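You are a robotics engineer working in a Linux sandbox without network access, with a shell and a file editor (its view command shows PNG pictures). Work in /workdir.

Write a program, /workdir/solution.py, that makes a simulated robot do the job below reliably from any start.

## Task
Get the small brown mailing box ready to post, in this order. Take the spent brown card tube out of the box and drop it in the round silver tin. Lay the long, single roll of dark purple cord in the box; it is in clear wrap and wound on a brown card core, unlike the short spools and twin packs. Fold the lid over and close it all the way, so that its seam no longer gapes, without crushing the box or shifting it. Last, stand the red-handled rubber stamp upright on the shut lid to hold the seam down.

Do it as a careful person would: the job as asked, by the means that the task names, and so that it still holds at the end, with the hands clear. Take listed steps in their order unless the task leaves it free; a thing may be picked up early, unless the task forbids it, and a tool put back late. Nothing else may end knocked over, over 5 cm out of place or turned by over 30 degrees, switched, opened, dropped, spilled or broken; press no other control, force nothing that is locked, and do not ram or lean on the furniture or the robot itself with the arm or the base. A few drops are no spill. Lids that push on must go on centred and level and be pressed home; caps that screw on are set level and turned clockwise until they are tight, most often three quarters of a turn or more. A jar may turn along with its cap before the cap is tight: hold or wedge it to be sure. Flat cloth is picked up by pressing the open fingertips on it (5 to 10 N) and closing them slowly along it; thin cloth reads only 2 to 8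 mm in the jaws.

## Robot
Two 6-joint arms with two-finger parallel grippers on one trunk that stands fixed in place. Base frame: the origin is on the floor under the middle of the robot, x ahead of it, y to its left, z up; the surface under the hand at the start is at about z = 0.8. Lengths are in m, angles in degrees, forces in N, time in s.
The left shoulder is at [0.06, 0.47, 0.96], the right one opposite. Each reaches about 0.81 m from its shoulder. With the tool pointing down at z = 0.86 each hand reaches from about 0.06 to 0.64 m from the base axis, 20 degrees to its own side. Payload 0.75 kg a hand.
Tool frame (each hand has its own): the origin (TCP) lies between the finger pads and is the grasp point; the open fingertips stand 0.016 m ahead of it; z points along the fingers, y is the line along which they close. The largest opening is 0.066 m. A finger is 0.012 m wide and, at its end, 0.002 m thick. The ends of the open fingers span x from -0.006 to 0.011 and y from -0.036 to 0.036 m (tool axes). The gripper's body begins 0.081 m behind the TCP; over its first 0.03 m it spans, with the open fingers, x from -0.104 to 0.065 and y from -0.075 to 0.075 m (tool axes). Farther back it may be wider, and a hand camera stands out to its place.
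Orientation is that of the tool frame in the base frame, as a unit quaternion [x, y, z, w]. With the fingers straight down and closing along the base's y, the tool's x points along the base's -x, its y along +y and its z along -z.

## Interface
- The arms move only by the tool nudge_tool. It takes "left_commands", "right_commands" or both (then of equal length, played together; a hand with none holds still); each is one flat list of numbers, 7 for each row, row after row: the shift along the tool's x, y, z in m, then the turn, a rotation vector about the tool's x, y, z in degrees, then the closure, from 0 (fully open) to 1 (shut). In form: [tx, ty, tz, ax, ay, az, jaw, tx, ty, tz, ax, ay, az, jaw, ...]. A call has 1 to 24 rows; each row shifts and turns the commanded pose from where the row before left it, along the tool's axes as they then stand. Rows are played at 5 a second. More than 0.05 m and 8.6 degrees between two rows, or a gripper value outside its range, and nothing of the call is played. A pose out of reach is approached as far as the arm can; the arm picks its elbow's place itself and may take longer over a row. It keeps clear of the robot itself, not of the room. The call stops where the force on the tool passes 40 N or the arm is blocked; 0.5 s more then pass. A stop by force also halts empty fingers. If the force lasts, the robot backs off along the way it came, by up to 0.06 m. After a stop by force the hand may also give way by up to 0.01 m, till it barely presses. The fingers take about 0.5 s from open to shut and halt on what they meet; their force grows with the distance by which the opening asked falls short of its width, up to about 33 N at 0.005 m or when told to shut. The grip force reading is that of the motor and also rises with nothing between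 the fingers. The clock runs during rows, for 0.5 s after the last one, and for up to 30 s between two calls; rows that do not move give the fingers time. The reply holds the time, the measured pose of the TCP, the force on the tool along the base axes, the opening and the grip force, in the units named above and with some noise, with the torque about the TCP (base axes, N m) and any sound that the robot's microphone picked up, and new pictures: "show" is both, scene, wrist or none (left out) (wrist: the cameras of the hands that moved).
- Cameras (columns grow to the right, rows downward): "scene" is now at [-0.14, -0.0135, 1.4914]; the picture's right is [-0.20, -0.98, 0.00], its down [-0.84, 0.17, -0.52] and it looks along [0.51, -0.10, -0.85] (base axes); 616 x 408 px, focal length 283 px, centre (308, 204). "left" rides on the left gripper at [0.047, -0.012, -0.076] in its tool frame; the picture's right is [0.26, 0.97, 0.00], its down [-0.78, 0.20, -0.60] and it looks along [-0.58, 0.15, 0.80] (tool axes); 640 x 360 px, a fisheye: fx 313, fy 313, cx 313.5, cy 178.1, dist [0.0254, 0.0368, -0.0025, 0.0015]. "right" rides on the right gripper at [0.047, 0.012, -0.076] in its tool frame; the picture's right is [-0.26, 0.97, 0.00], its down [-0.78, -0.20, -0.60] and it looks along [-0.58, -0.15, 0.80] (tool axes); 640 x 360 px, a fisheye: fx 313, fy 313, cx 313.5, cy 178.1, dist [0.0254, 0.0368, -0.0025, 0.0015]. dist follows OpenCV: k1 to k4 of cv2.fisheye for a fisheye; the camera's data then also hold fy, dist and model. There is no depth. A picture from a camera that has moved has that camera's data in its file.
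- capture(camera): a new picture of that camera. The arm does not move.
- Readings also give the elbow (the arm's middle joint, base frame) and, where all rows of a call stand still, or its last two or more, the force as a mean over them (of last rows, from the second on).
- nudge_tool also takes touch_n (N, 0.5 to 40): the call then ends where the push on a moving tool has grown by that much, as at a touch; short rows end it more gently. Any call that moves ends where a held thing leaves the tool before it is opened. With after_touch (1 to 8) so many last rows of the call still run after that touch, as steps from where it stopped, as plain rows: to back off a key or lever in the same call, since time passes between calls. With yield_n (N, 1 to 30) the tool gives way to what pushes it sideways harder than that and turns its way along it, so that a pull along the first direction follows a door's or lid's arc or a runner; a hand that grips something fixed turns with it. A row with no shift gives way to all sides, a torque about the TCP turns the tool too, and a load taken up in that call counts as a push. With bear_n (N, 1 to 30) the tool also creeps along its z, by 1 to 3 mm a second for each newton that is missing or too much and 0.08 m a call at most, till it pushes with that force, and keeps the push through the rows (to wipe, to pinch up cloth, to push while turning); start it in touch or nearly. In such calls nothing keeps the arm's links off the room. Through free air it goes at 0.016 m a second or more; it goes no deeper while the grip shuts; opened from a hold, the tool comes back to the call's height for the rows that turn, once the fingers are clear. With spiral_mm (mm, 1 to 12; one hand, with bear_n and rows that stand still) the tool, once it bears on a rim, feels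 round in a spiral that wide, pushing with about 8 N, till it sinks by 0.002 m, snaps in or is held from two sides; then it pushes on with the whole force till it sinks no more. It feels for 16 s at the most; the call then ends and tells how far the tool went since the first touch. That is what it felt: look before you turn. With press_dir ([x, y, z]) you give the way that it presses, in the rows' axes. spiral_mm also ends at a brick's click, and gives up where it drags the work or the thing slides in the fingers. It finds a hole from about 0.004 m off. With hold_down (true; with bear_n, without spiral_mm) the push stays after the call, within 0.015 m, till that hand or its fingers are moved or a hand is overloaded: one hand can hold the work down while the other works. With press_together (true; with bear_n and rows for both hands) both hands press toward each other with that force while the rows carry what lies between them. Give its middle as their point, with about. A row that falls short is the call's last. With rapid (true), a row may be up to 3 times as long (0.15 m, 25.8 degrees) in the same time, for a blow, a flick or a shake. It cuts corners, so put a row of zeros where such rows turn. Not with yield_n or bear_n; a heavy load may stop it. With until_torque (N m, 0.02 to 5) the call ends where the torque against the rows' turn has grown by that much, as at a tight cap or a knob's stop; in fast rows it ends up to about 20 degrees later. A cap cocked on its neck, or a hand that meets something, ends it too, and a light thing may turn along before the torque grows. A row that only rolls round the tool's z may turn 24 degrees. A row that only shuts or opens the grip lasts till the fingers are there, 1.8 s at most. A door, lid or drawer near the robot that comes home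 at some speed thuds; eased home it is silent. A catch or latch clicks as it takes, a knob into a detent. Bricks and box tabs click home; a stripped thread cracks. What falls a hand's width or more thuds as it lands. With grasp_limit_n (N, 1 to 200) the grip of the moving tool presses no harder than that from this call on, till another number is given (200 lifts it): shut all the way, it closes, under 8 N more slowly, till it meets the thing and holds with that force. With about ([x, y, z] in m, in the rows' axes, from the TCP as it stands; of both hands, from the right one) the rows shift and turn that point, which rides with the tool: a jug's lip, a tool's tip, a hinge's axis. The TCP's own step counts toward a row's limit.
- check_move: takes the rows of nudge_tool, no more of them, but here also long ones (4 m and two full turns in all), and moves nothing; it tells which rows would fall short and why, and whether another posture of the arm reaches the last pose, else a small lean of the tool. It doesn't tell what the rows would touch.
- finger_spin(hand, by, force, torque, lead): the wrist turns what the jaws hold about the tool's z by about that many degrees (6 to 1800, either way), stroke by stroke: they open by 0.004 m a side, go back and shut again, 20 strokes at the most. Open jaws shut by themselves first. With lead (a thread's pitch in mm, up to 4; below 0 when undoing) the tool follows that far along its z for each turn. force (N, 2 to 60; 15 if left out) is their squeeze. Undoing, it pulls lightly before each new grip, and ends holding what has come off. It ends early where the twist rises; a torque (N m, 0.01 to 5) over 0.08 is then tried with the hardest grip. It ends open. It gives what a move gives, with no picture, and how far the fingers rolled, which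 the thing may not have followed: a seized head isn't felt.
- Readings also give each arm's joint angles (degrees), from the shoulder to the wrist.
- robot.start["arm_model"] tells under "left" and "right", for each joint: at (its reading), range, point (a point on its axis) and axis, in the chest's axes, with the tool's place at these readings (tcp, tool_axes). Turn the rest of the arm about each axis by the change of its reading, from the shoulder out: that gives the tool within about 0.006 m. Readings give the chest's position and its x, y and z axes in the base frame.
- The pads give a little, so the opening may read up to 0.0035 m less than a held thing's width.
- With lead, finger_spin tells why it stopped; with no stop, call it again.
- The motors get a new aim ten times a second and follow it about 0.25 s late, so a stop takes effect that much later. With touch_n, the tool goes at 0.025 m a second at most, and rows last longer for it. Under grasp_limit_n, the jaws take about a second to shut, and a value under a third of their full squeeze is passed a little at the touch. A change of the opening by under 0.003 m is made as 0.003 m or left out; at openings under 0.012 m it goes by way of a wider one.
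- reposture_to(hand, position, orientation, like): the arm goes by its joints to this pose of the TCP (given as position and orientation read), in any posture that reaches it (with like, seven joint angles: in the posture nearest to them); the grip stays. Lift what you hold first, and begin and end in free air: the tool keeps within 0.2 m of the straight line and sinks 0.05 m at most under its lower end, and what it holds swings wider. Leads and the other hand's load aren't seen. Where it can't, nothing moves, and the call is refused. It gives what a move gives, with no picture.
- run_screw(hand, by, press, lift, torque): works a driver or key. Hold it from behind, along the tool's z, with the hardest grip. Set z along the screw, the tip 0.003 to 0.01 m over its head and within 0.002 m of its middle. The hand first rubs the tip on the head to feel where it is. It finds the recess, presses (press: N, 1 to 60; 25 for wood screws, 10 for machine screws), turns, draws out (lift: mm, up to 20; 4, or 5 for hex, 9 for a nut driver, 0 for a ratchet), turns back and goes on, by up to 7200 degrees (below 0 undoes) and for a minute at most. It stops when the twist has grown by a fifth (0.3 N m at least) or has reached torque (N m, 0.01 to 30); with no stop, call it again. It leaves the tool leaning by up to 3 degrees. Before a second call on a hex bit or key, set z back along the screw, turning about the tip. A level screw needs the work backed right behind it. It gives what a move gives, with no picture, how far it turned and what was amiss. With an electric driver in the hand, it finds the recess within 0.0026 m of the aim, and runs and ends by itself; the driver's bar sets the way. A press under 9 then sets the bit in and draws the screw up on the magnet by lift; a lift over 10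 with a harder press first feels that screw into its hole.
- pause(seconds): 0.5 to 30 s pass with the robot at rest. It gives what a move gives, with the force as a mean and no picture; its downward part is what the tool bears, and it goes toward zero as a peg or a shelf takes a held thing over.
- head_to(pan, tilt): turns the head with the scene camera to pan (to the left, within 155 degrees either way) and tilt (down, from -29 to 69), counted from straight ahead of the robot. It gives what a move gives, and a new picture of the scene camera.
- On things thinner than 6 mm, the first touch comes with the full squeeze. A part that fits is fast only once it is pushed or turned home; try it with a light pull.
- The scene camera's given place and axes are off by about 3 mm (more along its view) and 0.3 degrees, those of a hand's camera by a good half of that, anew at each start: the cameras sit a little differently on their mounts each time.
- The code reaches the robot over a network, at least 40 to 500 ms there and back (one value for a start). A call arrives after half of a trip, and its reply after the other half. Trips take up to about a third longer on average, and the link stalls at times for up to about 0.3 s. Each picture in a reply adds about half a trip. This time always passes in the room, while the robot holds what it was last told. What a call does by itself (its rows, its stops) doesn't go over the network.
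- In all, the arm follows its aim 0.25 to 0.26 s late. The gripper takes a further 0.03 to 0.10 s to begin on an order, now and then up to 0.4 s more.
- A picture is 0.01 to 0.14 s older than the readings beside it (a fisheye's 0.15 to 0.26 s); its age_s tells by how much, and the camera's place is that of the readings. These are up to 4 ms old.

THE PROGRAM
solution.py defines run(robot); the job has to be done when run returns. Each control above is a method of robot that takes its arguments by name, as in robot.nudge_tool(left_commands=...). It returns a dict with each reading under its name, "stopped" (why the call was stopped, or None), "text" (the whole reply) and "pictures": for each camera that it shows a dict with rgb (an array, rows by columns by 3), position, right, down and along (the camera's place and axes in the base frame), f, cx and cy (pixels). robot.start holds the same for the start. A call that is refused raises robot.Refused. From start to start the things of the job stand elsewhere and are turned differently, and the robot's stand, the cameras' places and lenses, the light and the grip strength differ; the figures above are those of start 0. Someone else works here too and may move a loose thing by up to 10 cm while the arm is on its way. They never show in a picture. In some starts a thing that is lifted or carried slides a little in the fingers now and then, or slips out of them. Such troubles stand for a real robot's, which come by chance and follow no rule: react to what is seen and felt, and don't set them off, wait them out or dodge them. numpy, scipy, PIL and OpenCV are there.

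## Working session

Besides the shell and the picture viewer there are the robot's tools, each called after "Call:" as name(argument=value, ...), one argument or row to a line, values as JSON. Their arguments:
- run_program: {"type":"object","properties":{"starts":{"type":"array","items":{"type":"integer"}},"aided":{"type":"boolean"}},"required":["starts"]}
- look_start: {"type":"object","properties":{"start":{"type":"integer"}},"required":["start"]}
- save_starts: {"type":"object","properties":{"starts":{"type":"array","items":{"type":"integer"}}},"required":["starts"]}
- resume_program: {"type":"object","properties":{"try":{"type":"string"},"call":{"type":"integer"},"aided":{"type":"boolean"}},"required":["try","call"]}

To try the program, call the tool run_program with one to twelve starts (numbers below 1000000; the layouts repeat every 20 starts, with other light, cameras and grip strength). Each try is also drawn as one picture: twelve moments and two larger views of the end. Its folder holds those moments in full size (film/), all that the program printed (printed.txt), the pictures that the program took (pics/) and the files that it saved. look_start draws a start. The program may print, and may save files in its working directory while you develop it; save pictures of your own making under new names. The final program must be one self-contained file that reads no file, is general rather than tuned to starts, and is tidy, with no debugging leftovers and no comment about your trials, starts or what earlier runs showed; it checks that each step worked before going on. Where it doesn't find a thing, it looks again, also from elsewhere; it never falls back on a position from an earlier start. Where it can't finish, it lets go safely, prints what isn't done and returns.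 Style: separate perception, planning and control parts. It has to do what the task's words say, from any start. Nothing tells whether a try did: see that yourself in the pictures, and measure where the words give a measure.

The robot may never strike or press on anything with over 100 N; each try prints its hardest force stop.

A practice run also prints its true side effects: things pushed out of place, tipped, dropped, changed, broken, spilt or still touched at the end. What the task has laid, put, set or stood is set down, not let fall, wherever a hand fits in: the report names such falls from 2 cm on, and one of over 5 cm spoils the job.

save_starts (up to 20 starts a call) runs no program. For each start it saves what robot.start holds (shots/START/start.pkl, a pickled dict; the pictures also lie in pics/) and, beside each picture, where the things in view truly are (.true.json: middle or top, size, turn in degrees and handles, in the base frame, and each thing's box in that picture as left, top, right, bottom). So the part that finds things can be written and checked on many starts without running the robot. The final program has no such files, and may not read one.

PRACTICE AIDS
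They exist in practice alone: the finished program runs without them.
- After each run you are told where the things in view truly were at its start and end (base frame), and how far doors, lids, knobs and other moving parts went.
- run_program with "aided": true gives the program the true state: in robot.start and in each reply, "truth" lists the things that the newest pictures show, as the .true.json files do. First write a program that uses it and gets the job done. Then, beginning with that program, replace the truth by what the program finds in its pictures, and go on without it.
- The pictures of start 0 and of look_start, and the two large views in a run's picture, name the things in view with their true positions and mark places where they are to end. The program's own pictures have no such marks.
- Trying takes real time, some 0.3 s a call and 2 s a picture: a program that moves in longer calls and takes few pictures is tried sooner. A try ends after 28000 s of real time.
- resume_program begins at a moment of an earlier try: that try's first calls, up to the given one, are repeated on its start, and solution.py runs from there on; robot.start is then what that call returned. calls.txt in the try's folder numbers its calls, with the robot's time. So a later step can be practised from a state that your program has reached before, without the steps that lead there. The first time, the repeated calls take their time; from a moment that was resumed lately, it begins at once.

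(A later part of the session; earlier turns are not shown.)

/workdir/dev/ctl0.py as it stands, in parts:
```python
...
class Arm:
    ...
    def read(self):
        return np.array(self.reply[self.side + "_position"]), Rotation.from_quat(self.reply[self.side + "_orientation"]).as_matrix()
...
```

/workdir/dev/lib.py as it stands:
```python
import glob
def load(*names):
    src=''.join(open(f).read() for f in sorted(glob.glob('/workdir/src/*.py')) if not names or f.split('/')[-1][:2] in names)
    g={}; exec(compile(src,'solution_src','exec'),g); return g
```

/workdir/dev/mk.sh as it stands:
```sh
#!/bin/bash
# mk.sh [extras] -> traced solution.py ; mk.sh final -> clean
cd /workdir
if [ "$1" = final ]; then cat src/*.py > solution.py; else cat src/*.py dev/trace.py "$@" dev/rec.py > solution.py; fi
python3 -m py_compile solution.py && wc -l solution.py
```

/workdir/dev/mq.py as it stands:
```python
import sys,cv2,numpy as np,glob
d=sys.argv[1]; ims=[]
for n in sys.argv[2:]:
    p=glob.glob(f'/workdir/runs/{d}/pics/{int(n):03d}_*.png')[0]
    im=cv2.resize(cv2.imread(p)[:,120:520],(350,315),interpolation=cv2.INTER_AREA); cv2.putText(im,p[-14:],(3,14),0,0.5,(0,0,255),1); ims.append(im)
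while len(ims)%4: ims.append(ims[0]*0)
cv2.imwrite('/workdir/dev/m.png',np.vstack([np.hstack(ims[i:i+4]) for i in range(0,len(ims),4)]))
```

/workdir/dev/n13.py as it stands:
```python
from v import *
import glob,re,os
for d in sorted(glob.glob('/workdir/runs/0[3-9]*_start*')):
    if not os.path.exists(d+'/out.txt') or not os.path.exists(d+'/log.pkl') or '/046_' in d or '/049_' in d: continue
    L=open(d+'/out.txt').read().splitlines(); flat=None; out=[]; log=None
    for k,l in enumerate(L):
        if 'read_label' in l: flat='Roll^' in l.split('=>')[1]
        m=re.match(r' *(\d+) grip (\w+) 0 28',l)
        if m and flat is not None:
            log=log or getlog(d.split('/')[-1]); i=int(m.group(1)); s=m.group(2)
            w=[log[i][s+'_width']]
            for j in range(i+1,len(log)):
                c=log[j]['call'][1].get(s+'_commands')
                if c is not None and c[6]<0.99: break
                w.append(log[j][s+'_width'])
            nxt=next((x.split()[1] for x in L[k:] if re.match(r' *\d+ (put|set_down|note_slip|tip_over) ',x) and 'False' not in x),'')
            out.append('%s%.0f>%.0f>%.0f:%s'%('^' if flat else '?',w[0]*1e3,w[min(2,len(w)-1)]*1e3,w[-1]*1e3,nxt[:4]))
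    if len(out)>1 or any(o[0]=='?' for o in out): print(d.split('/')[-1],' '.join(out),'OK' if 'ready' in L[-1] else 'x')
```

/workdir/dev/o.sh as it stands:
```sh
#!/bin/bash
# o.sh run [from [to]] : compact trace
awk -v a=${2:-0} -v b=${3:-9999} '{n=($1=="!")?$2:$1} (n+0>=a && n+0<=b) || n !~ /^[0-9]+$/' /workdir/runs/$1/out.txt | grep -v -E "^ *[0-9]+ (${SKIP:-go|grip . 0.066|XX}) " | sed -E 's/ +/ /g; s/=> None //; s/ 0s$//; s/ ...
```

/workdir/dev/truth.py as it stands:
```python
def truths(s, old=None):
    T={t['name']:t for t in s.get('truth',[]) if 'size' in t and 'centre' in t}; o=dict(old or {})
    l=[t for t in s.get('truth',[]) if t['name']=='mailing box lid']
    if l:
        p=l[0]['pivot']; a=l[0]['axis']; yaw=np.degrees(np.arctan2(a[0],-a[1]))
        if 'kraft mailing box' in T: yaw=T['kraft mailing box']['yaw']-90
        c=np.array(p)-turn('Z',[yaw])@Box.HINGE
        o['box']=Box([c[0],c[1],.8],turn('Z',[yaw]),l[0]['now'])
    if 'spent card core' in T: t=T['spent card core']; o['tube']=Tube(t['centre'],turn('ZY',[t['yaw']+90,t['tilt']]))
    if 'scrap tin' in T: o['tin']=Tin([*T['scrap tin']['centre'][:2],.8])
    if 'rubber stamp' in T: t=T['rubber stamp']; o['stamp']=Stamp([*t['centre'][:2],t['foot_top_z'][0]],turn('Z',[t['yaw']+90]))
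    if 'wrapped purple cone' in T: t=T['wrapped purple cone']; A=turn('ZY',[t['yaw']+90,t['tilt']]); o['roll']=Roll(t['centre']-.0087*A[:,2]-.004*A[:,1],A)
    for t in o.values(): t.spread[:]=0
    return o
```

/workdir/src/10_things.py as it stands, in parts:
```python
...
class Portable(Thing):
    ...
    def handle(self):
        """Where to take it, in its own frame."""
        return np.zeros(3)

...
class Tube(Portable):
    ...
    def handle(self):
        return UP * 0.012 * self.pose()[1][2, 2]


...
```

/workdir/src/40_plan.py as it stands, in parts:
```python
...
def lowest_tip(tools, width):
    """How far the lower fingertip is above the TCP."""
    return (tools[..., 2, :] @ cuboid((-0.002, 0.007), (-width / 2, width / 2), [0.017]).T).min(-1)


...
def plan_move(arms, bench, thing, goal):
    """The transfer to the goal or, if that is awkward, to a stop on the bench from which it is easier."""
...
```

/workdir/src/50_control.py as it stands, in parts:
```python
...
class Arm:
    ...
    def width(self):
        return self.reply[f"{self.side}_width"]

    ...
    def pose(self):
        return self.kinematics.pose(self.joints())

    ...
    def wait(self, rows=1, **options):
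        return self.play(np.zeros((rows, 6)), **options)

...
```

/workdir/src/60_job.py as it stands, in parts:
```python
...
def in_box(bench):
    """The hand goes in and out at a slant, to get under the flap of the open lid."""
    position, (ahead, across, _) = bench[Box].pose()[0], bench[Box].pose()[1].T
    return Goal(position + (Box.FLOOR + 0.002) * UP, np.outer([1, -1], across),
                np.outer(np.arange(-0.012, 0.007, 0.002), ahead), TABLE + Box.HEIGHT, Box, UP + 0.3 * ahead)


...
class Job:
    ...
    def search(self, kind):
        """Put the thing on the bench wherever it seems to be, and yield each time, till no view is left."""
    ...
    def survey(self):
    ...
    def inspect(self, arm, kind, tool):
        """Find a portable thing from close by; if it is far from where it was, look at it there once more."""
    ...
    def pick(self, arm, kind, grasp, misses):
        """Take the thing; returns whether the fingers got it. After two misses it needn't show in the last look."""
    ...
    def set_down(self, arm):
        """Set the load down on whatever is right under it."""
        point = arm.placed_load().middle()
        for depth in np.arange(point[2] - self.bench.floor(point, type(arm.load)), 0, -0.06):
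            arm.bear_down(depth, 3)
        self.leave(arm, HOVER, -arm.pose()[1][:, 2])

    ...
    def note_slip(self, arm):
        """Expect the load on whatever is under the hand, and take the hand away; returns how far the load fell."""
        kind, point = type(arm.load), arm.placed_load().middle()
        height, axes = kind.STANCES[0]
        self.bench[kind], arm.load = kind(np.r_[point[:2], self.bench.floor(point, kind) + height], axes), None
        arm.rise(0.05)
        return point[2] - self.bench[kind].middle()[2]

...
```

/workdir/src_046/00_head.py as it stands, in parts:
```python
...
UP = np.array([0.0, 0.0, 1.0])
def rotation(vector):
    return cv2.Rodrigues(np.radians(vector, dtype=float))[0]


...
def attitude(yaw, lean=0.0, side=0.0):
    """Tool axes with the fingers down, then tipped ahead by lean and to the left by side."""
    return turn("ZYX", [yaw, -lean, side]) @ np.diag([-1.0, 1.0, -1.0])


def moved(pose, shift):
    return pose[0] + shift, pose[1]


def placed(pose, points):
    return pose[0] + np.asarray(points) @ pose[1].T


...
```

Call:
resume_program(
  try="055_start275",
  call=40,
)

```text
start 275: the program ran to its end; ended at 206 s after 37 calls; force stops 0; side effects: none; picture: runs/057_start275/film.png
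truly, at the start (base frame, m): spent card core middle [0.39, 0.05, 0.825], turned -90.0 degrees; scrap tin top [0.296, -0.128, 0.804], turned -77.0 degrees; wrapped purple cone middle [0.444, 0.226, 0.815], turned -90.0 degrees; mailing box lid middle [0.318, 0.05, 0.901], turned to 110.0 degrees (shut 0.0, open 115.0); rubber stamp middle [0.394, -0.27, 0.839], turned 16.0 degrees; mailing box top top [0.314, 0.05, 0.905], turned 90.0 degrees; scrap tin middle [0.296, -0.128, 0.825], turned -77.0 degrees; kraft mailing box middle [0.39, 0.05, 0.821], turned 90.0 degrees; jade blue cord spool middle [0.603, 0.109, 0.922], turned -90.0 degrees; whale-fall blue cord spool middle [0.603, 0.139, 0.922], turned -90.0 degrees; prussian blue cord spool middle [0.603, 0.168, 0.922], turned -90.0 degrees; bench scale tare button middle [0.544, -0.205, 0.819], slid to -0.0 (shut 0.0, open 0.002); iceland blue cord spool middle [0.603, 0.198, 0.922], turned -90.0 degrees; kraft sample tray middle [0.62, 0.13, 0.944], turned -90.0 degrees; moonlight blue cord spool middle [0.632, 0.138, 0.956], turned -90.0 degrees; wrapped striped spool middle [0.557, 0.082, 0.813], turned -106.0 degrees
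truly, at the end (base frame, m): spent card core middle [0.288, -0.134, 0.825], turned -145.0 degrees; scrap tin top [0.296, -0.128, 0.804], turned -77.0 degrees; wrapped purple cone middle [0.383, 0.041, 0.818], turned -179.0 degrees; mailing box top [0.39, 0.05, 0.804], turned 90.0 degrees; mailing box lid middle [0.317, 0.05, 0.901], turned to 110.7 degrees (shut 0.0, open 115.0); rubber stamp middle [0.394, -0.27, 0.839], turned 16.0 degrees; mailing box top top [0.313, 0.05, 0.905], turned 90.0 degrees; sponge middle [0.32, -0.55, 0.816]; scrap tin middle [0.296, -0.128, 0.825], turned -77.0 degrees; wrapped coral spool middle [0.538, 0.386, 0.814], turned 72.0 degrees; wrapped lilac spool middle [0.527, 0.341, 0.814], turned 174.0 degrees; wrapped ivory spool middle [0.554, 0.493, 0.814], turned 46.0 degrees; red cord sample sachet middle [0.55, -0.515, 0.801], turned -86.0 degrees; spray bottle middle [0.42, -0.775, 0.935], turned -30.0 degrees; green cord sample sachet middle [0.54, -0.595, 0.801], turned -96.0 degrees; blossom twin pack middle [0.585, 0.439, 0.814], turned -52.0 degrees
truly, parts that move: mailing box lid turns from 0 (shut) to 115 (open) degrees: 110 at the start, 110 to 110.7 on the way, 110.7 at the end; bench scale tare button slides from 0 (shut) to 2 (open) mm: -0 at the start, -0 to -0 on the way, -0 at the end; spray bottle trigger turns from 0 (shut) to 20 (open) degrees: -0 at the start, -0 to -0 on the way, -0 at the end
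The box is ready to post.
```

```bash
cd /workdir; SKIP='go|settle' bash dev/o.sh 057_start275
```

```text
 1 travel L ([.22 .45 1.05] <0,0,0>)
 2 find => S(.99 Box[.3877 .0481] yaw .5 lid 111.3) 1s
 2 find => S(.86 Tin[.2943 -.1305 .8] z[0 0 1])
 2 find => S(.91 Stamp[.3939 -.273 .8] z[-0 0 1]) 5s
 2 find => S(.84 Roll?[.3435 .2425 .8151] z[1 -.04 -0]) 2s
 3 travel L ([.387 .178 .976] <-90,20,0>)
 3 grip L .066 at [.3875 .1821 .9767] w.066 F[-10 8 -2] s[-.3 -.1 -.1 -.2 -.2 .1]
 5 find => S(.98 Box[.3876 .0481] yaw .5 lid 111.3)
 5 has_moved Box => False
 5 align => S(.99 Box[.3879 .0477] yaw -.2 lid 109.9) d[1 1 4] e[1.5 -1.2 1.7 -3.9 -1.8 .9] 1s
 6 travel L ([.325 .243 .915] <-2,-10,0>)
 6 grip L .066 at [.3244 .2415 .9133] w.066 F[4 -1 2] s[-.2 -.4 .1 .1 -.3 -.1]
 7 find => S(.74 Roll?[.3423 .2497 .815] z[1 -.05 -0]) d[0 -0 0] e[1.5 -1.2 1.7 -3.9 -1.8 .9] 3s
 7 read_label Roll?[.3423 .2497 .815] z[1 -.05 -0] => Roll^[.3423 .2497 .815] z[-1 .05 0]
 7 plan_move => T(9.4 L ([.342 .252 .824] <-3,2,0>) -> ([.387 .059 .829] <-89,2,-8>) Box) 2s
 7 grip L .066 at [.3241 .2418 .9131] w.066 F[2 -1 3] s[-.2 -.4 .1 .1 -.3 -.1]
 8 travel L ([.341 .252 .864] <-3,2,0>)
 10 align => S(.83 Roll^[.3426 .2498 .815] z[-1 .04 0]) d[-2 -4 3] e[1.2 -1.6 1.5 -4.7 -1.4 1]
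 14 bear_down L .027 3 at [.3416 .252 .8203] w.066 F[-0 -0 12] s[0 0 0 0 0 0]
 14 feel_floor L .800 => True at [.3416 .252 .8174] w.066 F[-0 -0 12] s[0 0 0 0 0 0]
 15 grip L 0 28.000 at [.3411 .2503 .8168] w.041 F[-1 -3 10] s[0 0 0 0 0 0]
 16 width .0410 taken .0410 force 28.5
 16 rise L .025 => True at [.3418 .2495 .8409] w.041 F[-1 -0 -10] s[-0 -.1 0 .1 .2 -.2]
 16 pick L Roll ([.342 .252 .824] <-3,2,0>) 0 => True
 17 width .0410 taken .0410 force 27.8
 18 width .0410 taken .0410 force 27.5
 19 width .0410 taken .0410 force 27.4
 20 width .0410 taken .0410 force 27.8
 20 travel L ([.344 .253 .841] <-89,2,-8>)
 21 width .0410 taken .0410 force 28.4
 22 width .0407 taken .0410 force 27.6
 23 width .0407 taken .0410 force 28.1
 24 width .0407 taken .0410 force 27.7
 25 width .0407 taken .0410 force 27.5
 25 travel L ([.403 .06 .884] <-89,2,-8>)
 26 width .0407 taken .0410 force 27.9
 26 find_in_hand Roll^[-.0012 -.0065 .0019] z[1 -0 -.04] => S(.00 None)
 26 align => S(.06 Box[.3878 .0477] yaw -.5 lid 109.9) d[-1 8 -4] e[1.9 -1 2 -3.4 -.5 .1]
 27 find => S(.84 Box[.3884 .0476] yaw .0 lid 112.1)
 27 has_moved Box => False
 27 align => S(.06 Box[.3878 .0477] yaw -.5 lid 109.9) d[-1 8 -4] e[1.9 -1 2 -3.4 -.5 .1]
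 28 width .0407 taken .0410 force 27.9
 29 width .0407 taken .0410 force 27.4
 30 width .0407 taken .0410 force 27.4
 31 width .0407 taken .0410 force 27.9
 31 lower L ([.386 .06 .827] <-89,2,-8>) => True
 32 grip L .050 at [.3852 .0622 .8242] w.050 F[5 -3 7] s[0 -.2 .7 -.2 -.3 -0]
 33 rise L .076 [.3 .002 .999] => True at [.4082 .065 .9003] w.050 F[-1 -1 -8] s[-.1 .5 -.6 -.2 .6 -.2]
 33 put L <-89,2,-8> => True 1s
 34 travel L ([.383 .084 .961] <-89,-10,0>)
 35 grip L .066 at [.3823 .0824 .9614] w.066 F[5 -6 -5] s[-.1 .2 -.2 -.2 .4 -0]
 36 align => S(.88 Box[.388 .0479] yaw .1 lid 109.2) d[-0 -3 4] e[1.5 -1.6 1.5 -4.3 -2.3 .5]
 36 find => S(.76 Roll^[.3753 .0488 .819] z[0 1 0]) d[-0 -0 -0] e[1.5 -1.6 1.5 -4.3 -2.3 .5] 5s
 36 read_label Roll^[.3753 .0488 .819] z[0 1 0] => Roll^[.3753 .0488 .819] z[0 1 0]
 37 travel L ([.22 .45 1.05] <0,0,0>)
The box is ready to post.
```

```bash
cd /workdir; cat > solution.py <<'E'
import numpy as np
def run(robot):
    s = robot.start
    print({k: s[k] for k in s if k.startswith('left') or k in ('stopped', 'clock')})
    robot.capture(camera='left')
E
```

```text
(no output)
```

Call:
resume_program(
  try="055_start275",
  call=47,
)

```text
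start 275: the program ran to its end; ended at 146 s after 1 calls; force stops 0; side effects: none; picture: runs/058_start275/film.png
truly, at the start (base frame, m): spent card core middle [0.39, 0.05, 0.825], turned -90.0 degrees; scrap tin top [0.296, -0.128, 0.804], turned -77.0 degrees; wrapped purple cone middle [0.444, 0.226, 0.815], turned -90.0 degrees; mailing box lid middle [0.318, 0.05, 0.901], turned to 110.0 degrees (shut 0.0, open 115.0); rubber stamp middle [0.394, -0.27, 0.839], turned 16.0 degrees; mailing box top top [0.314, 0.05, 0.905], turned 90.0 degrees; scrap tin middle [0.296, -0.128, 0.825], turned -77.0 degrees; kraft mailing box middle [0.39, 0.05, 0.821], turned 90.0 degrees; jade blue cord spool middle [0.603, 0.109, 0.922], turned -90.0 degrees; whale-fall blue cord spool middle [0.603, 0.139, 0.922], turned -90.0 degrees; prussian blue cord spool middle [0.603, 0.168, 0.922], turned -90.0 degrees; bench scale tare button middle [0.544, -0.205, 0.819], slid to -0.0 (shut 0.0, open 0.002); iceland blue cord spool middle [0.603, 0.198, 0.922], turned -90.0 degrees; kraft sample tray middle [0.62, 0.13, 0.944], turned -90.0 degrees; moonlight blue cord spool middle [0.632, 0.138, 0.956], turned -90.0 degrees; wrapped striped spool middle [0.557, 0.082, 0.813], turned -106.0 degrees
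truly, at the end (base frame, m): spent card core middle [0.288, -0.134, 0.825], turned -145.0 degrees; scrap tin top [0.296, -0.128, 0.804], turned -77.0 degrees; wrapped purple cone middle [0.359, 0.252, 0.814], turned -92.0 degrees; mailing box top [0.39, 0.05, 0.804], turned 90.0 degrees; mailing box lid middle [0.318, 0.05, 0.901], turned to 110.1 degrees (shut 0.0, open 115.0); rubber stamp middle [0.394, -0.27, 0.839], turned 16.0 degrees; mailing box top top [0.314, 0.05, 0.905], turned 90.0 degrees; kraft mailing box middle [0.39, 0.05, 0.821], turned 90.0 degrees; wrapped lilac spool middle [0.527, 0.341, 0.814], turned 174.0 degrees; wrapped dusky rose spool middle [0.549, 0.208, 0.815], turned -17.0 degrees; wrapped coral spool middle [0.538, 0.386, 0.814], turned 72.0 degrees; clear pack of orange cord middle [0.587, 0.314, 0.815], turned -90.0 degrees; wrapped plum spool middle [0.596, 0.196, 0.815], turned -111.0 degrees; wrapped striped spool middle [0.557, 0.082, 0.813], turned -106.0 degrees; sponge middle [0.32, -0.55, 0.816]; purple twin pack middle [0.603, 0.151, 0.814], turned -110.0 degrees
truly, parts that move: mailing box lid turns from 0 (shut) to 115 (open) degrees: 110 at the start, 110 to 110.1 on the way, 110.1 at the end; bench scale tare button slides from 0 (shut) to 2 (open) mm: -0 at the start, -0 to -0 on the way, -0 at the end
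{'stopped': None, 'clock': 145.9, 'left_position': [0.3459, 0.2526, 0.8171], 'left_orientation': [0.06, 0.993, 0.031, 0.096], 'left_force': [-1.2, 0.5, 12.9], 'left_mean force': [0.45, -1.33, 8.02], 'left_torque': [-0.24, 0.37, -0.01], 'left_width': 0.0654, 'left_finger_force': 0.2, 'left_joint angles': [42.6, 14.8, 0.0, 123.0, -16.3, 37.1, 48.3], 'left_elbow': [0.1588, 0.379, 1.2351], "left joints allow a turn about the tool's z of": [220.0, -120.0]}
```

Call:
resume_program(
  try="055_start275",
  call=48,
)

```text
start 275: the program ran to its end; ended at 148 s after 1 calls; force stops 0; side effects: pack cone is still touched; picture: runs/059_start275/film.png
truly, at the start (base frame, m): spent card core middle [0.39, 0.05, 0.825], turned -90.0 degrees; scrap tin top [0.296, -0.128, 0.804], turned -77.0 degrees; wrapped purple cone middle [0.444, 0.226, 0.815], turned -90.0 degrees; mailing box lid middle [0.318, 0.05, 0.901], turned to 110.0 degrees (shut 0.0, open 115.0); rubber stamp middle [0.394, -0.27, 0.839], turned 16.0 degrees; mailing box top top [0.314, 0.05, 0.905], turned 90.0 degrees; scrap tin middle [0.296, -0.128, 0.825], turned -77.0 degrees; kraft mailing box middle [0.39, 0.05, 0.821], turned 90.0 degrees; jade blue cord spool middle [0.603, 0.109, 0.922], turned -90.0 degrees; whale-fall blue cord spool middle [0.603, 0.139, 0.922], turned -90.0 degrees; prussian blue cord spool middle [0.603, 0.168, 0.922], turned -90.0 degrees; bench scale tare button middle [0.544, -0.205, 0.819], slid to -0.0 (shut 0.0, open 0.002); iceland blue cord spool middle [0.603, 0.198, 0.922], turned -90.0 degrees; kraft sample tray middle [0.62, 0.13, 0.944], turned -90.0 degrees; moonlight blue cord spool middle [0.632, 0.138, 0.956], turned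 -90.0 degrees; wrapped striped spool middle [0.557, 0.082, 0.813], turned -106.0 degrees
truly, at the end (base frame, m): spent card core middle [0.288, -0.134, 0.825], turned -145.0 degrees; scrap tin top [0.296, -0.128, 0.804], turned -77.0 degrees; wrapped purple cone middle [0.359, 0.247, 0.816], turned -92.0 degrees; mailing box top [0.39, 0.05, 0.804], turned 90.0 degrees; mailing box lid middle [0.318, 0.05, 0.901], turned to 110.1 degrees (shut 0.0, open 115.0); rubber stamp middle [0.394, -0.27, 0.839], turned 16.0 degrees; mailing box top top [0.314, 0.05, 0.905], turned 90.0 degrees; kraft mailing box middle [0.39, 0.05, 0.821], turned 90.0 degrees; wrapped lilac spool middle [0.527, 0.341, 0.814], turned 174.0 degrees; wrapped dusky rose spool middle [0.549, 0.208, 0.815], turned -17.0 degrees; wrapped coral spool middle [0.538, 0.386, 0.814], turned 72.0 degrees; clear pack of orange cord middle [0.587, 0.314, 0.815], turned -90.0 degrees; wrapped plum spool middle [0.596, 0.196, 0.815], turned -111.0 degrees; wrapped striped spool middle [0.557, 0.082, 0.813], turned -106.0 degrees; sponge middle [0.32, -0.55, 0.816]; purple twin pack middle [0.603, 0.151, 0.814], turned -110.0 degrees
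truly, parts that move: mailing box lid turns from 0 (shut) to 115 (open) degrees: 110 at the start, 110 to 110.1 on the way, 110.1 at the end; bench scale tare button slides from 0 (shut) to 2 (open) mm: -0 at the start, -0 to -0 on the way, -0 at the end
{'stopped': None, 'clock': 147.6, 'left_position': [0.3465, 0.2516, 0.8173], 'left_orientation': [0.061, 0.993, 0.028, 0.098], 'left_force': [0.4, -3.7, 11.2], 'left_mean force': [-0.19, -3.19, 10.92], 'left_torque': [0.48, 0.27, 0.21], 'left_width': 0.0391, 'left_finger_force': 27.2, 'left_joint angles': [42.6, 14.8, 0.0, 123.0, -16.0, 36.7, 48.0], 'left_elbow': [0.1588, 0.379, 1.2351], "left joints allow a turn about the tool's z of": [220.0, -120.0]}
```

Call:
resume_program(
  try="055_start275",
  call=50,
)

```text
start 275: the program ran to its end; ended at 151 s after 1 calls; force stops 0; side effects: pack cone is still touched; picture: runs/060_start275/film.png
truly, at the start (base frame, m): spent card core middle [0.39, 0.05, 0.825], turned -90.0 degrees; scrap tin top [0.296, -0.128, 0.804], turned -77.0 degrees; wrapped purple cone middle [0.444, 0.226, 0.815], turned -90.0 degrees; mailing box lid middle [0.318, 0.05, 0.901], turned to 110.0 degrees (shut 0.0, open 115.0); rubber stamp middle [0.394, -0.27, 0.839], turned 16.0 degrees; mailing box top top [0.314, 0.05, 0.905], turned 90.0 degrees; scrap tin middle [0.296, -0.128, 0.825], turned -77.0 degrees; kraft mailing box middle [0.39, 0.05, 0.821], turned 90.0 degrees; jade blue cord spool middle [0.603, 0.109, 0.922], turned -90.0 degrees; whale-fall blue cord spool middle [0.603, 0.139, 0.922], turned -90.0 degrees; prussian blue cord spool middle [0.603, 0.168, 0.922], turned -90.0 degrees; bench scale tare button middle [0.544,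 -0.205, 0.819], slid to -0.0 (shut 0.0, open 0.002); iceland blue cord spool middle [0.603, 0.198, 0.922], turned -90.0 degrees; kraft sample tray middle [0.62, 0.13, 0.944], turned -90.0 degrees; moonlight blue cord spool middle [0.632, 0.138, 0.956], turned -90.0 degrees; wrapped striped spool middle [0.557, 0.082, 0.813], turned -106.0 degrees
truly, at the end (base frame, m): spent card core middle [0.288, -0.134, 0.825], turned -145.0 degrees; scrap tin top [0.296, -0.128, 0.804], turned -77.0 degrees; wrapped purple cone middle [0.362, 0.249, 0.839], turned -93.0 degrees; mailing box top [0.39, 0.05, 0.804], turned 90.0 degrees; mailing box lid middle [0.318, 0.05, 0.901], turned to 110.1 degrees (shut 0.0, open 115.0); rubber stamp middle [0.394, -0.27, 0.839], turned 16.0 degrees; mailing box top top [0.314, 0.05, 0.905], turned 90.0 degrees; kraft mailing box middle [0.39, 0.05, 0.821], turned 90.0 degrees; wrapped lilac spool middle [0.527, 0.341, 0.814], turned 174.0 degrees; wrapped dusky rose spool middle [0.549, 0.208, 0.815], turned -17.0 degrees; wrapped coral spool middle [0.538, 0.386, 0.814], turned 72.0 degrees; clear pack of orange cord middle [0.587, 0.314, 0.815], turned -90.0 degrees; wrapped plum spool middle [0.596, 0.196, 0.815], turned -111.0 degrees; wrapped striped spool middle [0.557, 0.082, 0.813], turned -106.0 degrees; iceland blue cord spool middle [0.603, 0.198, 0.922], turned -90.0 degrees; sponge middle [0.32, -0.55, 0.816]
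truly, parts that move: mailing box lid turns from 0 (shut) to 115 (open) degrees: 110 at the start, 110 to 110.1 on the way, 110.1 at the end; bench scale tare button slides from 0 (shut) to 2 (open) mm: -0 at the start, -0 to -0 on the way, -0 at the end
{'stopped': None, 'clock': 150.6, 'left_position': [0.3486, 0.2508, 0.8438], 'left_orientation': [0.058, 0.993, 0.024, 0.1], 'left_force': [1.3, -1.5, -9.3], 'left_mean force': [0.64, -1.26, -9.84], 'left_torque': [-0.24, -0.27, -0.1], 'left_width': 0.0334, 'left_finger_force': 26.7, 'left_joint angles': [42.3, 11.0, 0.0, 121.8, -14.3, 40.9, 45.8], 'left_elbow': [0.1458, 0.392, 1.2431]}
```

```bash
cd /workdir; ls runs/058_start275/pics runs/060_start275/pics | tail -30; python3 - <<'E'
import cv2,glob,numpy as np
ims=[cv2.imread(sorted(glob.glob(f'runs/{r}_start275/pics/*_left.png'))[-1]) for r in ('058','059','060')]
ims.append(cv2.imread('runs/055_start275/pics/207_left.png'))
cv2.imwrite('dev/m.png',np.vstack([np.hstack(ims[:2]),np.hstack(ims[2:])]))
E
grep -h AIM runs/04*/out.txt runs/05*/out.txt | awk '{print $3,$4,$5,$6}' | sort | column -c 200; cd dev; python3 n13.py 2>/dev/null | tail -30
```

```text
runs/058_start275/pics:
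066_left.json
066_left.png

runs/060_start275/pics:
071_left.json
071_left.png
041_start198 ^42>41>0:note ?29>28>29:put ?28>28>28:put ^39>39>39:put OK
043_start164 ^34>34>30:set_ ^40>40>34:put x
043_start167 ^36>36>34:set_ ?29>29>29:put ?41>40>40:put x
043_start185 ?40>40>39:put x
043_start198 ^38>38>36:set_ ?42>42>41:put x
044_start202 ^43>0>0:note ?39>39>39:put ?45>45>45:put OK
044_start210 ?44>44>44:put OK
045_start216 ^38>29>29:set_ ^38>31>31:set_ ^38>31>29:set_ ^41>41>38:put ?44>0>0:note ^38>31>31:set_ OK
045_start219 ^43>43>40:set_ ^40>40>40:put OK
045_start220 ^42>42>0:note ?44>44>44:put OK
045_start222 ?31>32>31:put ^41>0>0:note ^44>44>44:put OK
047_start222 ?0>0>0:put ?31>31>31:put ?30>30>30:put ?30>30>30:put ?30>30>30:put ?30>30>30:put ?40>30>30:put OK
050_start222 ?31>31>30:put ^43>43>43:put OK
051_start232 ^40>30>30:set_ ^44>44>44:put OK
051_start233 ^43>43>43:put ?46>46>46:set_ OK
053_start236 ?43>43>43:put OK
053_start237 ^43>42>42:put ?41>41>41:set_ OK
053_start255 ^43>43>39:set_ ?40>31>30:put OKbash: column: command not found
```

View /workdir/dev/m.png

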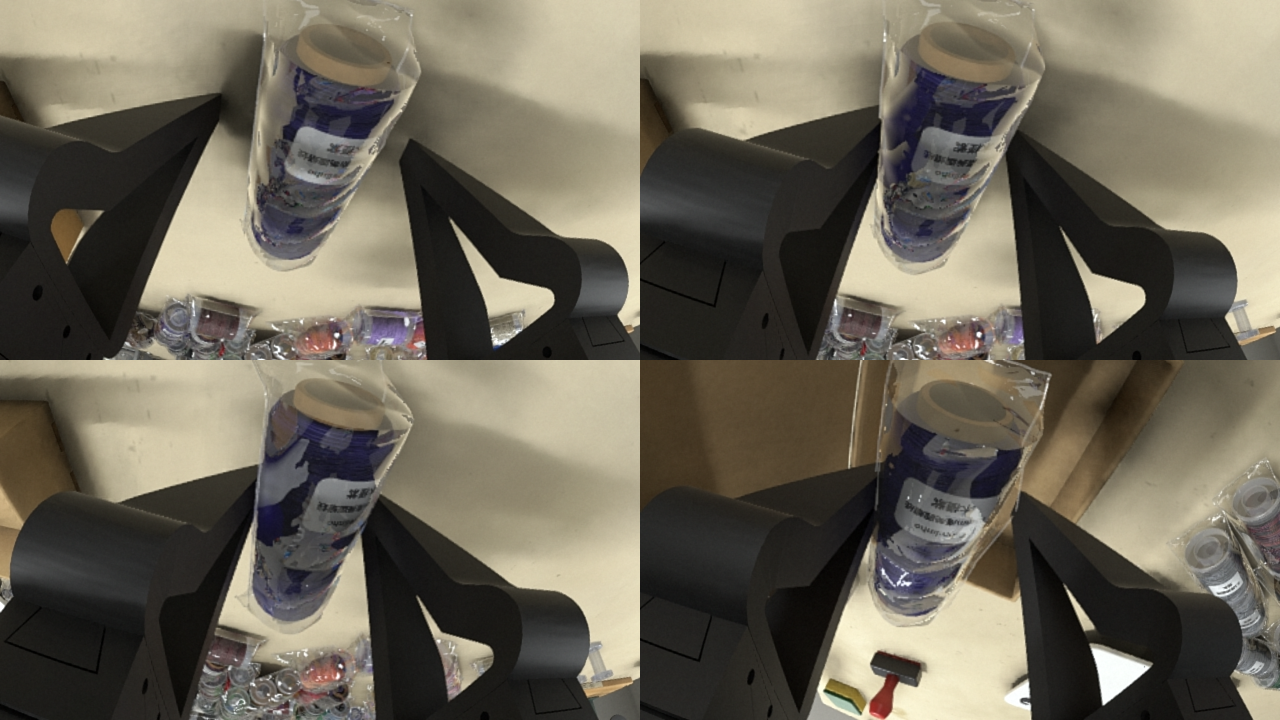

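```bash
cd /workdir; grep -H AIM runs/04*/out.txt runs/05*/out.txt | awk '{k=$1; sub("runs/","",k); sub("/out.txt:","",k); a[k]=a[k] sprintf(" %d%s:%.0f>%.0f", $4*1000, ($5=="True"?"^":"?"), $6*1000, $7*1000)} END{for(k in a) print k, a[k]}' | sort; cd dev; python3 - <<'E'
from v import *
import glob,re,os
W=[]
for d in sorted(glob.glob('/workdir/runs/05[136]_start*')):
    L=open(d+'/out.txt').read().splitlines()
    for k,l in enumerate(L):
        m=re.match(r' *(\d+) grip (\w+) 0 28.* w(0\.\d+)',l)
        if m:
            p=[x for x in L[:k] if 'plan_' in x][-1]; a=re.search(r'<(.*?)>',p)[1]
            W.append((float(m[3]),d[-8:],a))
print(sorted(W))
E
```

```text
046_start194  0^:44>44 2^:43>43 4^:39>33 0^:42>42 2^:44>44 4^:44>44
046_start198  4^:42>43 4^:44>44 0^:41>41 2^:41>41 4^:40>40 0^:41>41 2^:41>41
046_start203  4^:44>44 0^:44>44 2^:43>43 4^:42>42 0^:44>44 2^:42>42
046_start205  0^:43>44 2^:28>28 4^:40>40 0^:41>41 2^:28>28 4?:29>29
046_start216  2^:43>43 4^:42>41 0^:43>43 2^:38>38 4?:30>30 0^:44>44
046_start222  0^:44>44 2^:44>44 4^:41>41 0^:42>32 2^:41>41 4^:42>42
[(0.04, 'start232', '0,18,0'), (0.04, 'start255', '-88,2,0'), (0.041, 'start237', '-87,10,-8'), (0.042, 'start225', '3,10,0'), (0.042, 'start227', '1,10,0'), (0.043, 'start224', '1,18,0'), (0.043, 'start226', '2,18,0'), (0.043, 'start228', '3,10,0'), (0.043, 'start229', '1,10,0'), (0.043, 'start230', '2,-6,0'), (0.043, 'start231', '2,18,0'), (0.043, 'start233', '2,18,0'), (0.043, 'start234', '0,18,0'), (0.043, 'start236', '-61,18,0'), (0.043, 'start237', '1,10,0'), (0.043, 'start238', '2,2,0'), (0.043, 'start240', '2,18,0'), (0.043, 'start241', '1,18,0'), (0.043, 'start242', '1,18,0'), (0.043, 'start243', '1,18,0'), (0.043, 'start244', '0,18,0'), (0.043, 'start245', '2,10,0'), (0.043, 'start246',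 '2,18,0'), (0.043, 'start255', '0,10,0'), (0.043, 'start275', '1,10,0'), (0.043, 'start290', '1,10,0'), (0.044, 'start232', '6,18,0'), (0.044, 'start235', '1,10,0'), (0.044, 'start239', '1,10,0'), (0.044, 'start274', '1,18,0'), (0.045, 'start233', '96,26,8')]
```

```bash
cd /workdir; cat > dev/exp11.py <<'E'


# practice only: take the roll several times with the closing line tilted, and note how it sits in the fingers
def _exp():
    def do(self):
        self.survey()
        arm = self.arms[0]; tool = attitude(0, 18)
        order = [0, 7, -7] * 3
        k = int(abs(self.robot.start['left_position'][0]) * 1e4) % 3
        for tilt in order[k:] + order[:k]:
            for misses in range(3):
                self.inspect(arm, Roll, tool)
                roll = self.bench[Roll]
                plan = plan_move(self.arms, self.bench, roll, in_box(self.bench))
                if not plan.arm: return
                spin = rotation(tilt * roll.pose()[1][:, 2])     # x up, y fin: a turn about z takes the fin down
                pivot = placed(roll.pose(), roll.handle()) - 0.012 * UP
                grasp = pivot + spin @ (plan.grasp[0] - pivot), spin @ plan.grasp[1]
                grasp = moved(grasp, UP * (plan.grasp[0][2] + lowest_tip(plan.grasp[1], 0.066) - grasp[0][2] - lowest_tip(grasp[1], 0.066)))
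                try:
                    if self.pick(plan.arm, Roll, grasp, misses):
                        plan.arm.wait(3)
                        print(' %3d AIM %.4f %s %.4f %.4f' % (len(REC.log) - 1, tilt / 1000, plan.arm.load.flat, plan.arm.taken_at, plan.arm.width()))
                        self.set_down(plan.arm); break
                except Slipped: self.note_slip(plan.arm)
    Job.do = do
_exp()
E
bash dev/mk.sh dev/exp11.py; python3 - <<'E'
import numpy as np
from scipy.spatial.transform import Rotation as R
x=np.array([0,0,1.]); z=np.array([-1.,0,0]); y=np.cross(z,x); print(y, R.from_rotvec(7*z,degrees=True).apply(y))
E
```

```text
1865 solution.py
[ 0.  1. -0.] [ 0.          0.99254615 -0.12186934]
```

Call:
run_program(
  starts=[275,232,216,198],
)

```text
start 275: the program ran to its end; ended at 301 s after 157 calls; force stops 0; side effects: none; picture: runs/061_start275/film.png
truly, at the start (base frame, m): spent card core middle [0.39, 0.05, 0.825], turned -90.0 degrees; scrap tin top [0.296, -0.128, 0.804], turned -77.0 degrees; wrapped purple cone middle [0.444, 0.226, 0.815], turned -90.0 degrees; mailing box lid middle [0.318, 0.05, 0.901], turned to 110.0 degrees (shut 0.0, open 115.0); rubber stamp middle [0.394, -0.27, 0.839], turned 16.0 degrees; mailing box top top [0.314, 0.05, 0.905], turned 90.0 degrees; scrap tin middle [0.296, -0.128, 0.825], turned -77.0 degrees; kraft mailing box middle [0.39, 0.05, 0.821], turned 90.0 degrees; jade blue cord spool middle [0.603, 0.109, 0.922], turned -90.0 degrees; whale-fall blue cord spool middle [0.603, 0.139, 0.922], turned -90.0 degrees; prussian blue cord spool middle [0.603, 0.168, 0.922], turned -90.0 degrees; bench scale tare button middle [0.544, -0.205, 0.819], slid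 to -0.0 (shut 0.0, open 0.002); iceland blue cord spool middle [0.603, 0.198, 0.922], turned -90.0 degrees; kraft sample tray middle [0.62, 0.13, 0.944], turned -90.0 degrees; moonlight blue cord spool middle [0.632, 0.138, 0.956], turned -90.0 degrees; wrapped striped spool middle [0.557, 0.082, 0.813], turned -106.0 degrees
truly, at the end (base frame, m): spent card core middle [0.39, 0.05, 0.825], turned -90.0 degrees; scrap tin top [0.296, -0.128, 0.804], turned -77.0 degrees; wrapped purple cone middle [0.419, 0.197, 0.814], turned -84.0 degrees; mailing box top [0.39, 0.05, 0.804], turned 90.0 degrees; mailing box lid middle [0.318, 0.05, 0.901], turned to 110.0 degrees (shut 0.0, open 115.0); rubber stamp middle [0.394, -0.27, 0.839], turned 16.0 degrees; mailing box top top [0.314, 0.05, 0.905], turned 90.0 degrees; sponge middle [0.32, -0.55, 0.816]; spray bottle trigger middle [0.388, -0.757, 1.025], turned to -0.0 degrees (shut 0.0, open 20.0); wrapped coral spool middle [0.538, 0.386, 0.814], turned 72.0 degrees; wrapped lilac spool middle [0.527, 0.341, 0.814], turned 174.0 degrees; spray bottle middle [0.42, -0.775, 0.935], turned -30.0 degrees; red cord sample sachet middle [0.55, -0.515, 0.801], turned -86.0 degrees; scrap tin middle [0.296, -0.128, 0.825], turned -77.0 degrees; wrapped ivory spool middle [0.554, 0.493, 0.814], turned 46.0 degrees; empty bobbin middle [0.535, 0.595, 0.822], turned 110.0 degrees
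truly, parts that move: mailing box lid turns from 0 (shut) to 115 (open) degrees: 110 at the start, 110 to 110 on the way, 110 at the end; bench scale tare button slides from 0 (shut) to 2 (open) mm: -0 at the start, -0 to -0 on the way, -0 at the end; spray bottle trigger turns from 0 (shut) to 20 (open) degrees: -0 at the start, -0 to -0 on the way, -0 at the end
Not done: drop the card tube in the tin; lay the roll of cord in the box; close the lid; stand the stamp on the lid.

start 232: the program ran to its end; ended at 367 s after 164 calls; force stops 0; side effects: none; picture: runs/061_start232/film.png
truly, at the start (base frame, m): spent card core middle [0.39, 0.0, 0.825], turned -90.0 degrees; scrap tin top [0.463, -0.249, 0.804], turned 11.0 degrees; wrapped purple cone middle [0.444, 0.176, 0.815], turned -90.0 degrees; mailing box top [0.39, 0.0, 0.804], turned 90.0 degrees; mailing box lid middle [0.318, 0.0, 0.901], turned to 110.0 degrees (shut 0.0, open 115.0); rubber stamp middle [0.344, -0.172, 0.839], turned 25.0 degrees; mailing box top top [0.314, 0.0, 0.905], turned 90.0 degrees; scrap tin middle [0.463, -0.249, 0.825], turned 11.0 degrees; bench scale tare button middle [0.544, -0.255, 0.819], slid to -0.0 (shut 0.0, open 0.002); kraft mailing box middle [0.39, 0.0, 0.821], turned 90.0 degrees; bench scale middle [0.63, -0.2, 0.809], turned -90.0 degrees; navy twin pack middle [0.562, -0.06, 0.814], turned -93.0 degrees; whale-fall blue cord spool middle [0.603, 0.089, 0.922], turned -90.0 degrees; prussian blue cord spool middle [0.603, 0.118, 0.922], turned -90.0 degrees; jade blue cord spool middle [0.603, 0.059, 0.922], turned -90.0 degrees; iceland blue cord spool middle [0.603, 0.148, 0.922], turned -90.0 degrees
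truly, at the end (base frame, m): spent card core middle [0.389, -0.003, 0.825], turned -91.0 degrees; scrap tin top [0.463, -0.249, 0.804], turned 11.0 degrees; wrapped purple cone middle [0.477, 0.11, 0.814], turned -93.0 degrees; mailing box top [0.389, -0.003, 0.804], turned 89.0 degrees; mailing box lid middle [0.317, -0.001, 0.901], turned to 110.2 degrees (shut 0.0, open 115.0); rubber stamp middle [0.344, -0.172, 0.839], turned 25.0 degrees; mailing box top top [0.313, -0.001, 0.905], turned 89.0 degrees; sponge middle [0.32, -0.6, 0.816]; scrap tin middle [0.463, -0.249, 0.825], turned 11.0 degrees; empty bobbin middle [0.535, 0.545, 0.822], turned 110.0 degrees; wrapped ivory spool middle [0.554, 0.444, 0.814], turned 46.0 degrees; wrapped coral spool middle [0.538, 0.336, 0.814], turned 72.0 degrees; wrapped lilac spool middle [0.527, 0.292, 0.814], turned 174.0 degrees; red cord sample sachet middle [0.55, -0.565, 0.801], turned -86.0 degrees; blue cord cone middle [0.605, 0.5, 0.862], turned -90.0 degrees; blossom twin pack middle [0.585, 0.389, 0.814], turned -52.0 degrees
truly, parts that move: mailing box lid turns from 0 (shut) to 115 (open) degrees: 110 at the start, 110 to 110.2 on the way, 110.2 at the end; bench scale tare button slides from 0 (shut) to 2 (open) mm: -0 at the start, -0 to -0 on the way, -0 at the end
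! 48 stopped in row 4 (left hand): the held thing left the tool; the commanded pose is now the measured one []
Not done: drop the card tube in the tin; lay the roll of cord in the box; close the lid; stand the stamp on the lid.

start 216: the program ran to its end; ended at 355 s after 160 calls; force stops 0; side effects: none; picture: runs/061_start216/film.png
truly, at the start (base frame, m): spent card core middle [0.39, 0.0, 0.825], turned -90.0 degrees; scrap tin top [0.408, -0.288, 0.804], turned 116.0 degrees; wrapped purple cone middle [0.444, 0.176, 0.815], turned -90.0 degrees; mailing box top [0.39, 0.0, 0.804], turned 90.0 degrees; mailing box lid middle [0.318, 0.0, 0.901], turned to 110.0 degrees (shut 0.0, open 115.0); rubber stamp middle [0.329, -0.186, 0.839], turned -121.0 degrees; mailing box top top [0.314, 0.0, 0.905], turned 90.0 degrees; kraft mailing box middle [0.39, 0.0, 0.821], turned 90.0 degrees; scrap tin middle [0.408, -0.288, 0.825], turned 116.0 degrees; bench scale tare button middle [0.544, -0.255, 0.819], slid to -0.0 (shut 0.0, open 0.002); jade blue cord spool middle [0.603, 0.059, 0.922], turned -90.0 degrees; whale-fall blue cord spool middle [0.603, 0.089, 0.922], turned -90.0 degrees; prussian blue cord spool middle [0.603, 0.118, 0.922], turned -90.0 degrees; iceland blue cord spool middle [0.603, 0.148, 0.922], turned -90.0 degrees; kraft sample tray middle [0.62, 0.08, 0.944], turned -90.0 degrees; moonlight blue cord spool middle [0.632, 0.088, 0.956], turned -90.0 degrees
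truly, at the end (base frame, m): wrapped purple cone middle [0.31, 0.117, 0.811], turned 82.0 degrees; mailing box lid middle [0.318, 0.0, 0.901], turned to 110.0 degrees (shut 0.0, open 115.0); rubber stamp middle [0.329, -0.186, 0.839], turned -121.0 degrees; mailing box top top [0.314, 0.0, 0.905], turned 90.0 degrees; sponge middle [0.32, -0.6, 0.816]; scrap tin middle [0.408, -0.288, 0.825], turned 116.0 degrees; empty bobbin middle [0.525, 0.59, 0.822], turned 70.0 degrees; wrapped ivory spool middle [0.554, 0.444, 0.814], turned 46.0 degrees; wrapped coral spool middle [0.538, 0.336, 0.814], turned 72.0 degrees; wrapped lilac spool middle [0.527, 0.292, 0.814], turned 174.0 degrees; red cord sample sachet middle [0.55, -0.565, 0.801], turned -86.0 degrees; blue cord cone middle [0.605, 0.5, 0.862], turned -90.0 degrees; blossom twin pack middle [0.585, 0.389, 0.814], turned -52.0 degrees; green cord sample sachet middle [0.54, -0.645, 0.801], turned -96.0 degrees
truly, parts that move: mailing box lid turns from 0 (shut) to 115 (open) degrees: 110 at the start, 110 to 110 on the way, 110 at the end; bench scale tare button slides from 0 (shut) to 2 (open) mm: -0 at the start, -0 to -0 on the way, -0 at the end; spray bottle trigger turns from 0 (shut) to 20 (open) degrees: -0 at the start, -0 to -0 on the way, -0 at the end
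! 76 stopped in row 1 (left hand): the held thing left the tool; the commanded pose is now the measured one []
! 80 None ['heard: thud']
Not done: drop the card tube in the tin; lay the roll of cord in the box; close the lid; stand the stamp on the lid.

start 198: the program ran to its end; ended at 356 s after 157 calls; force stops 0; side effects: none; picture: runs/061_start198/film.png
truly, at the start (base frame, m): spent card core middle [0.39, 0.05, 0.825], turned -90.0 degrees; scrap tin top [0.421, -0.076, 0.804], turned 13.0 degrees; wrapped purple cone middle [0.444, 0.226, 0.815], turned -90.0 degrees; mailing box top [0.39, 0.05, 0.804], turned 90.0 degrees; mailing box lid middle [0.318, 0.05, 0.901], turned to 110.0 degrees (shut 0.0, open 115.0); rubber stamp middle [0.38, -0.212, 0.839], turned 82.0 degrees; mailing box top top [0.314, 0.05, 0.905], turned 90.0 degrees; scrap tin middle [0.421, -0.076, 0.825], turned 13.0 degrees; kraft mailing box middle [0.39, 0.05, 0.821], turned 90.0 degrees; prussian blue cord spool middle [0.603, 0.168, 0.922], turned -90.0 degrees; whale-fall blue cord spool middle [0.603, 0.139, 0.922], turned -90.0 degrees; iceland blue cord spool middle [0.603, 0.198, 0.922], turned -90.0 degrees; jade blue cord spool middle [0.603, 0.109, 0.922], turned -90.0 degrees; wave blue cord spool middle [0.632, 0.168, 0.956], turned -90.0 degrees; moonlight blue cord spool middle [0.632, 0.138, 0.956], turned -90.0 degrees; sea blue cord spool middle [0.632, 0.197, 0.956], turned -90.0 degrees
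truly, at the end (base frame, m): spent card core middle [0.39, 0.05, 0.825], turned -90.0 degrees; wrapped purple cone middle [0.452, 0.181, 0.814], turned -78.0 degrees; mailing box top [0.39, 0.05, 0.804], turned 90.0 degrees; mailing box lid middle [0.318, 0.05, 0.901], turned to 110.0 degrees (shut 0.0, open 115.0); rubber stamp middle [0.38, -0.212, 0.839], turned 82.0 degrees; mailing box top top [0.314, 0.05, 0.905], turned 90.0 degrees; sponge middle [0.32, -0.55, 0.816]; spray bottle trigger middle [0.388, -0.757, 1.025], turned to -0.0 degrees (shut 0.0, open 20.0); wrapped coral spool middle [0.538, 0.386, 0.814], turned 72.0 degrees; wrapped lilac spool middle [0.527, 0.341, 0.814], turned 174.0 degrees; wrapped ivory spool middle [0.554, 0.493, 0.814], turned 46.0 degrees; red cord sample sachet middle [0.55, -0.515, 0.801], turned -86.0 degrees; spray bottle middle [0.42, -0.775, 0.935], turned -30.0 degrees; green cord sample sachet middle [0.54, -0.595, 0.801], turned -96.0 degrees; blossom twin pack middle [0.585, 0.439, 0.814], turned -52.0 degrees; blue cord cone middle [0.605, 0.55, 0.862], turned -90.0 degrees
truly, parts that move: mailing box lid turns from 0 (shut) to 115 (open) degrees: 110 at the start, 110 to 110 on the way, 110 at the end; bench scale tare button slides from 0 (shut) to 2 (open) mm: -0 at the start, -0 to -0 on the way, -0 at the end; spray bottle trigger turns from 0 (shut) to 20 (open) degrees: -0 at the start, -0 to -0 on the way, -0 at the end
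! 61 stopped in row 4 (left hand): the held thing left the tool; the commanded pose is now the measured one []
Not done: drop the card tube in the tin; lay the roll of cord in the box; close the lid; stand the stamp on the lid.
```

```bash
cd /workdir; cat > dev/aim.sh <<'E'
grep -H AIM /workdir/runs/$1_*/out.txt | awk '{k=$1; sub(".*runs/","",k); sub("/out.txt:","",k); a[k]=a[k] sprintf("  %+d%s:%.0f>%.0f", $4*1000, ($5=="True"?"^":"?"), $6*1000, $7*1000)} END{for(k in a) print k, a[k]}' | sort
E
bash dev/aim.sh 061; grep -h -B6 "^! " runs/061*/out.txt | grep -E "grip|^!" | cut -c1-120
```

```text
061_start198   -7^:36>32  +0^:40>40  +7^:44>44  -7^:37>32  +0^:41>41  +7^:44>44  -7^:37>33  +0^:41>41  +7^:43>43
061_start216   +7^:45>45  -7^:43>43  +0^:28>28  +7?:30>30  -7?:39>39  +0?:40>40  +7?:30>31  -7?:30>30  +0?:29>29
061_start232   -7^:36>32  +0^:40>29  +7^:42>42  -7^:36>31  +0^:41>31  +7^:43>43  -7^:36>31  +0^:41>31  +7^:45>45
061_start275   +7^:43>43  -7^:36>32  +0^:41>41  +7^:43>43  -7^:36>32  +0^:40>40  +7^:43>43  -7^:36>32  +0^:41>41
  60 grip left 0 28.000 => None at [0.4336 0.2122 0.8216] w0.036 F[ 9. -9. 11.] s[0. 0. 0. 0. 0. 0.] 0s
! 61 stopped in row 4 (left hand): the held thing left the tool; the commanded pose is now the measured one []
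  74 grip left 0 28.000 => None at [0.4479 0.144  0.8212] w0.031 F[ 3. -0.  4.] s[0. 0. 0. 0. 0. 0.] 0s
! 76 stopped in row 1 (left hand): the held thing left the tool; the commanded pose is now the measured one []
! 80 None ['heard: thud']
  47 grip left 0 28.000 => None at [0.4394 0.1711 0.8213] w0.043 F[-12.  11.   3.] s[0. 0. 0. 0. 0. 0.] 0s
! 48 stopped in row 4 (left hand): the held thing left the tool; the commanded pose is now the measured one []
```

```bash
cd /workdir/dev; python3 mq.py 055_start290 10 14 19 24 29 40 50 58 63 67 77 87; cp m.png m2.png; python3 mq.py 055_start274 10 14 19 25 33 43 100 102 112 121; python3 - <<'E'
import cv2,numpy as np
cv2.imwrite('m.png',np.vstack([cv2.imread('m2.png'),cv2.imread('m.png')[:630]]))
E
```

```text
(no output)
```

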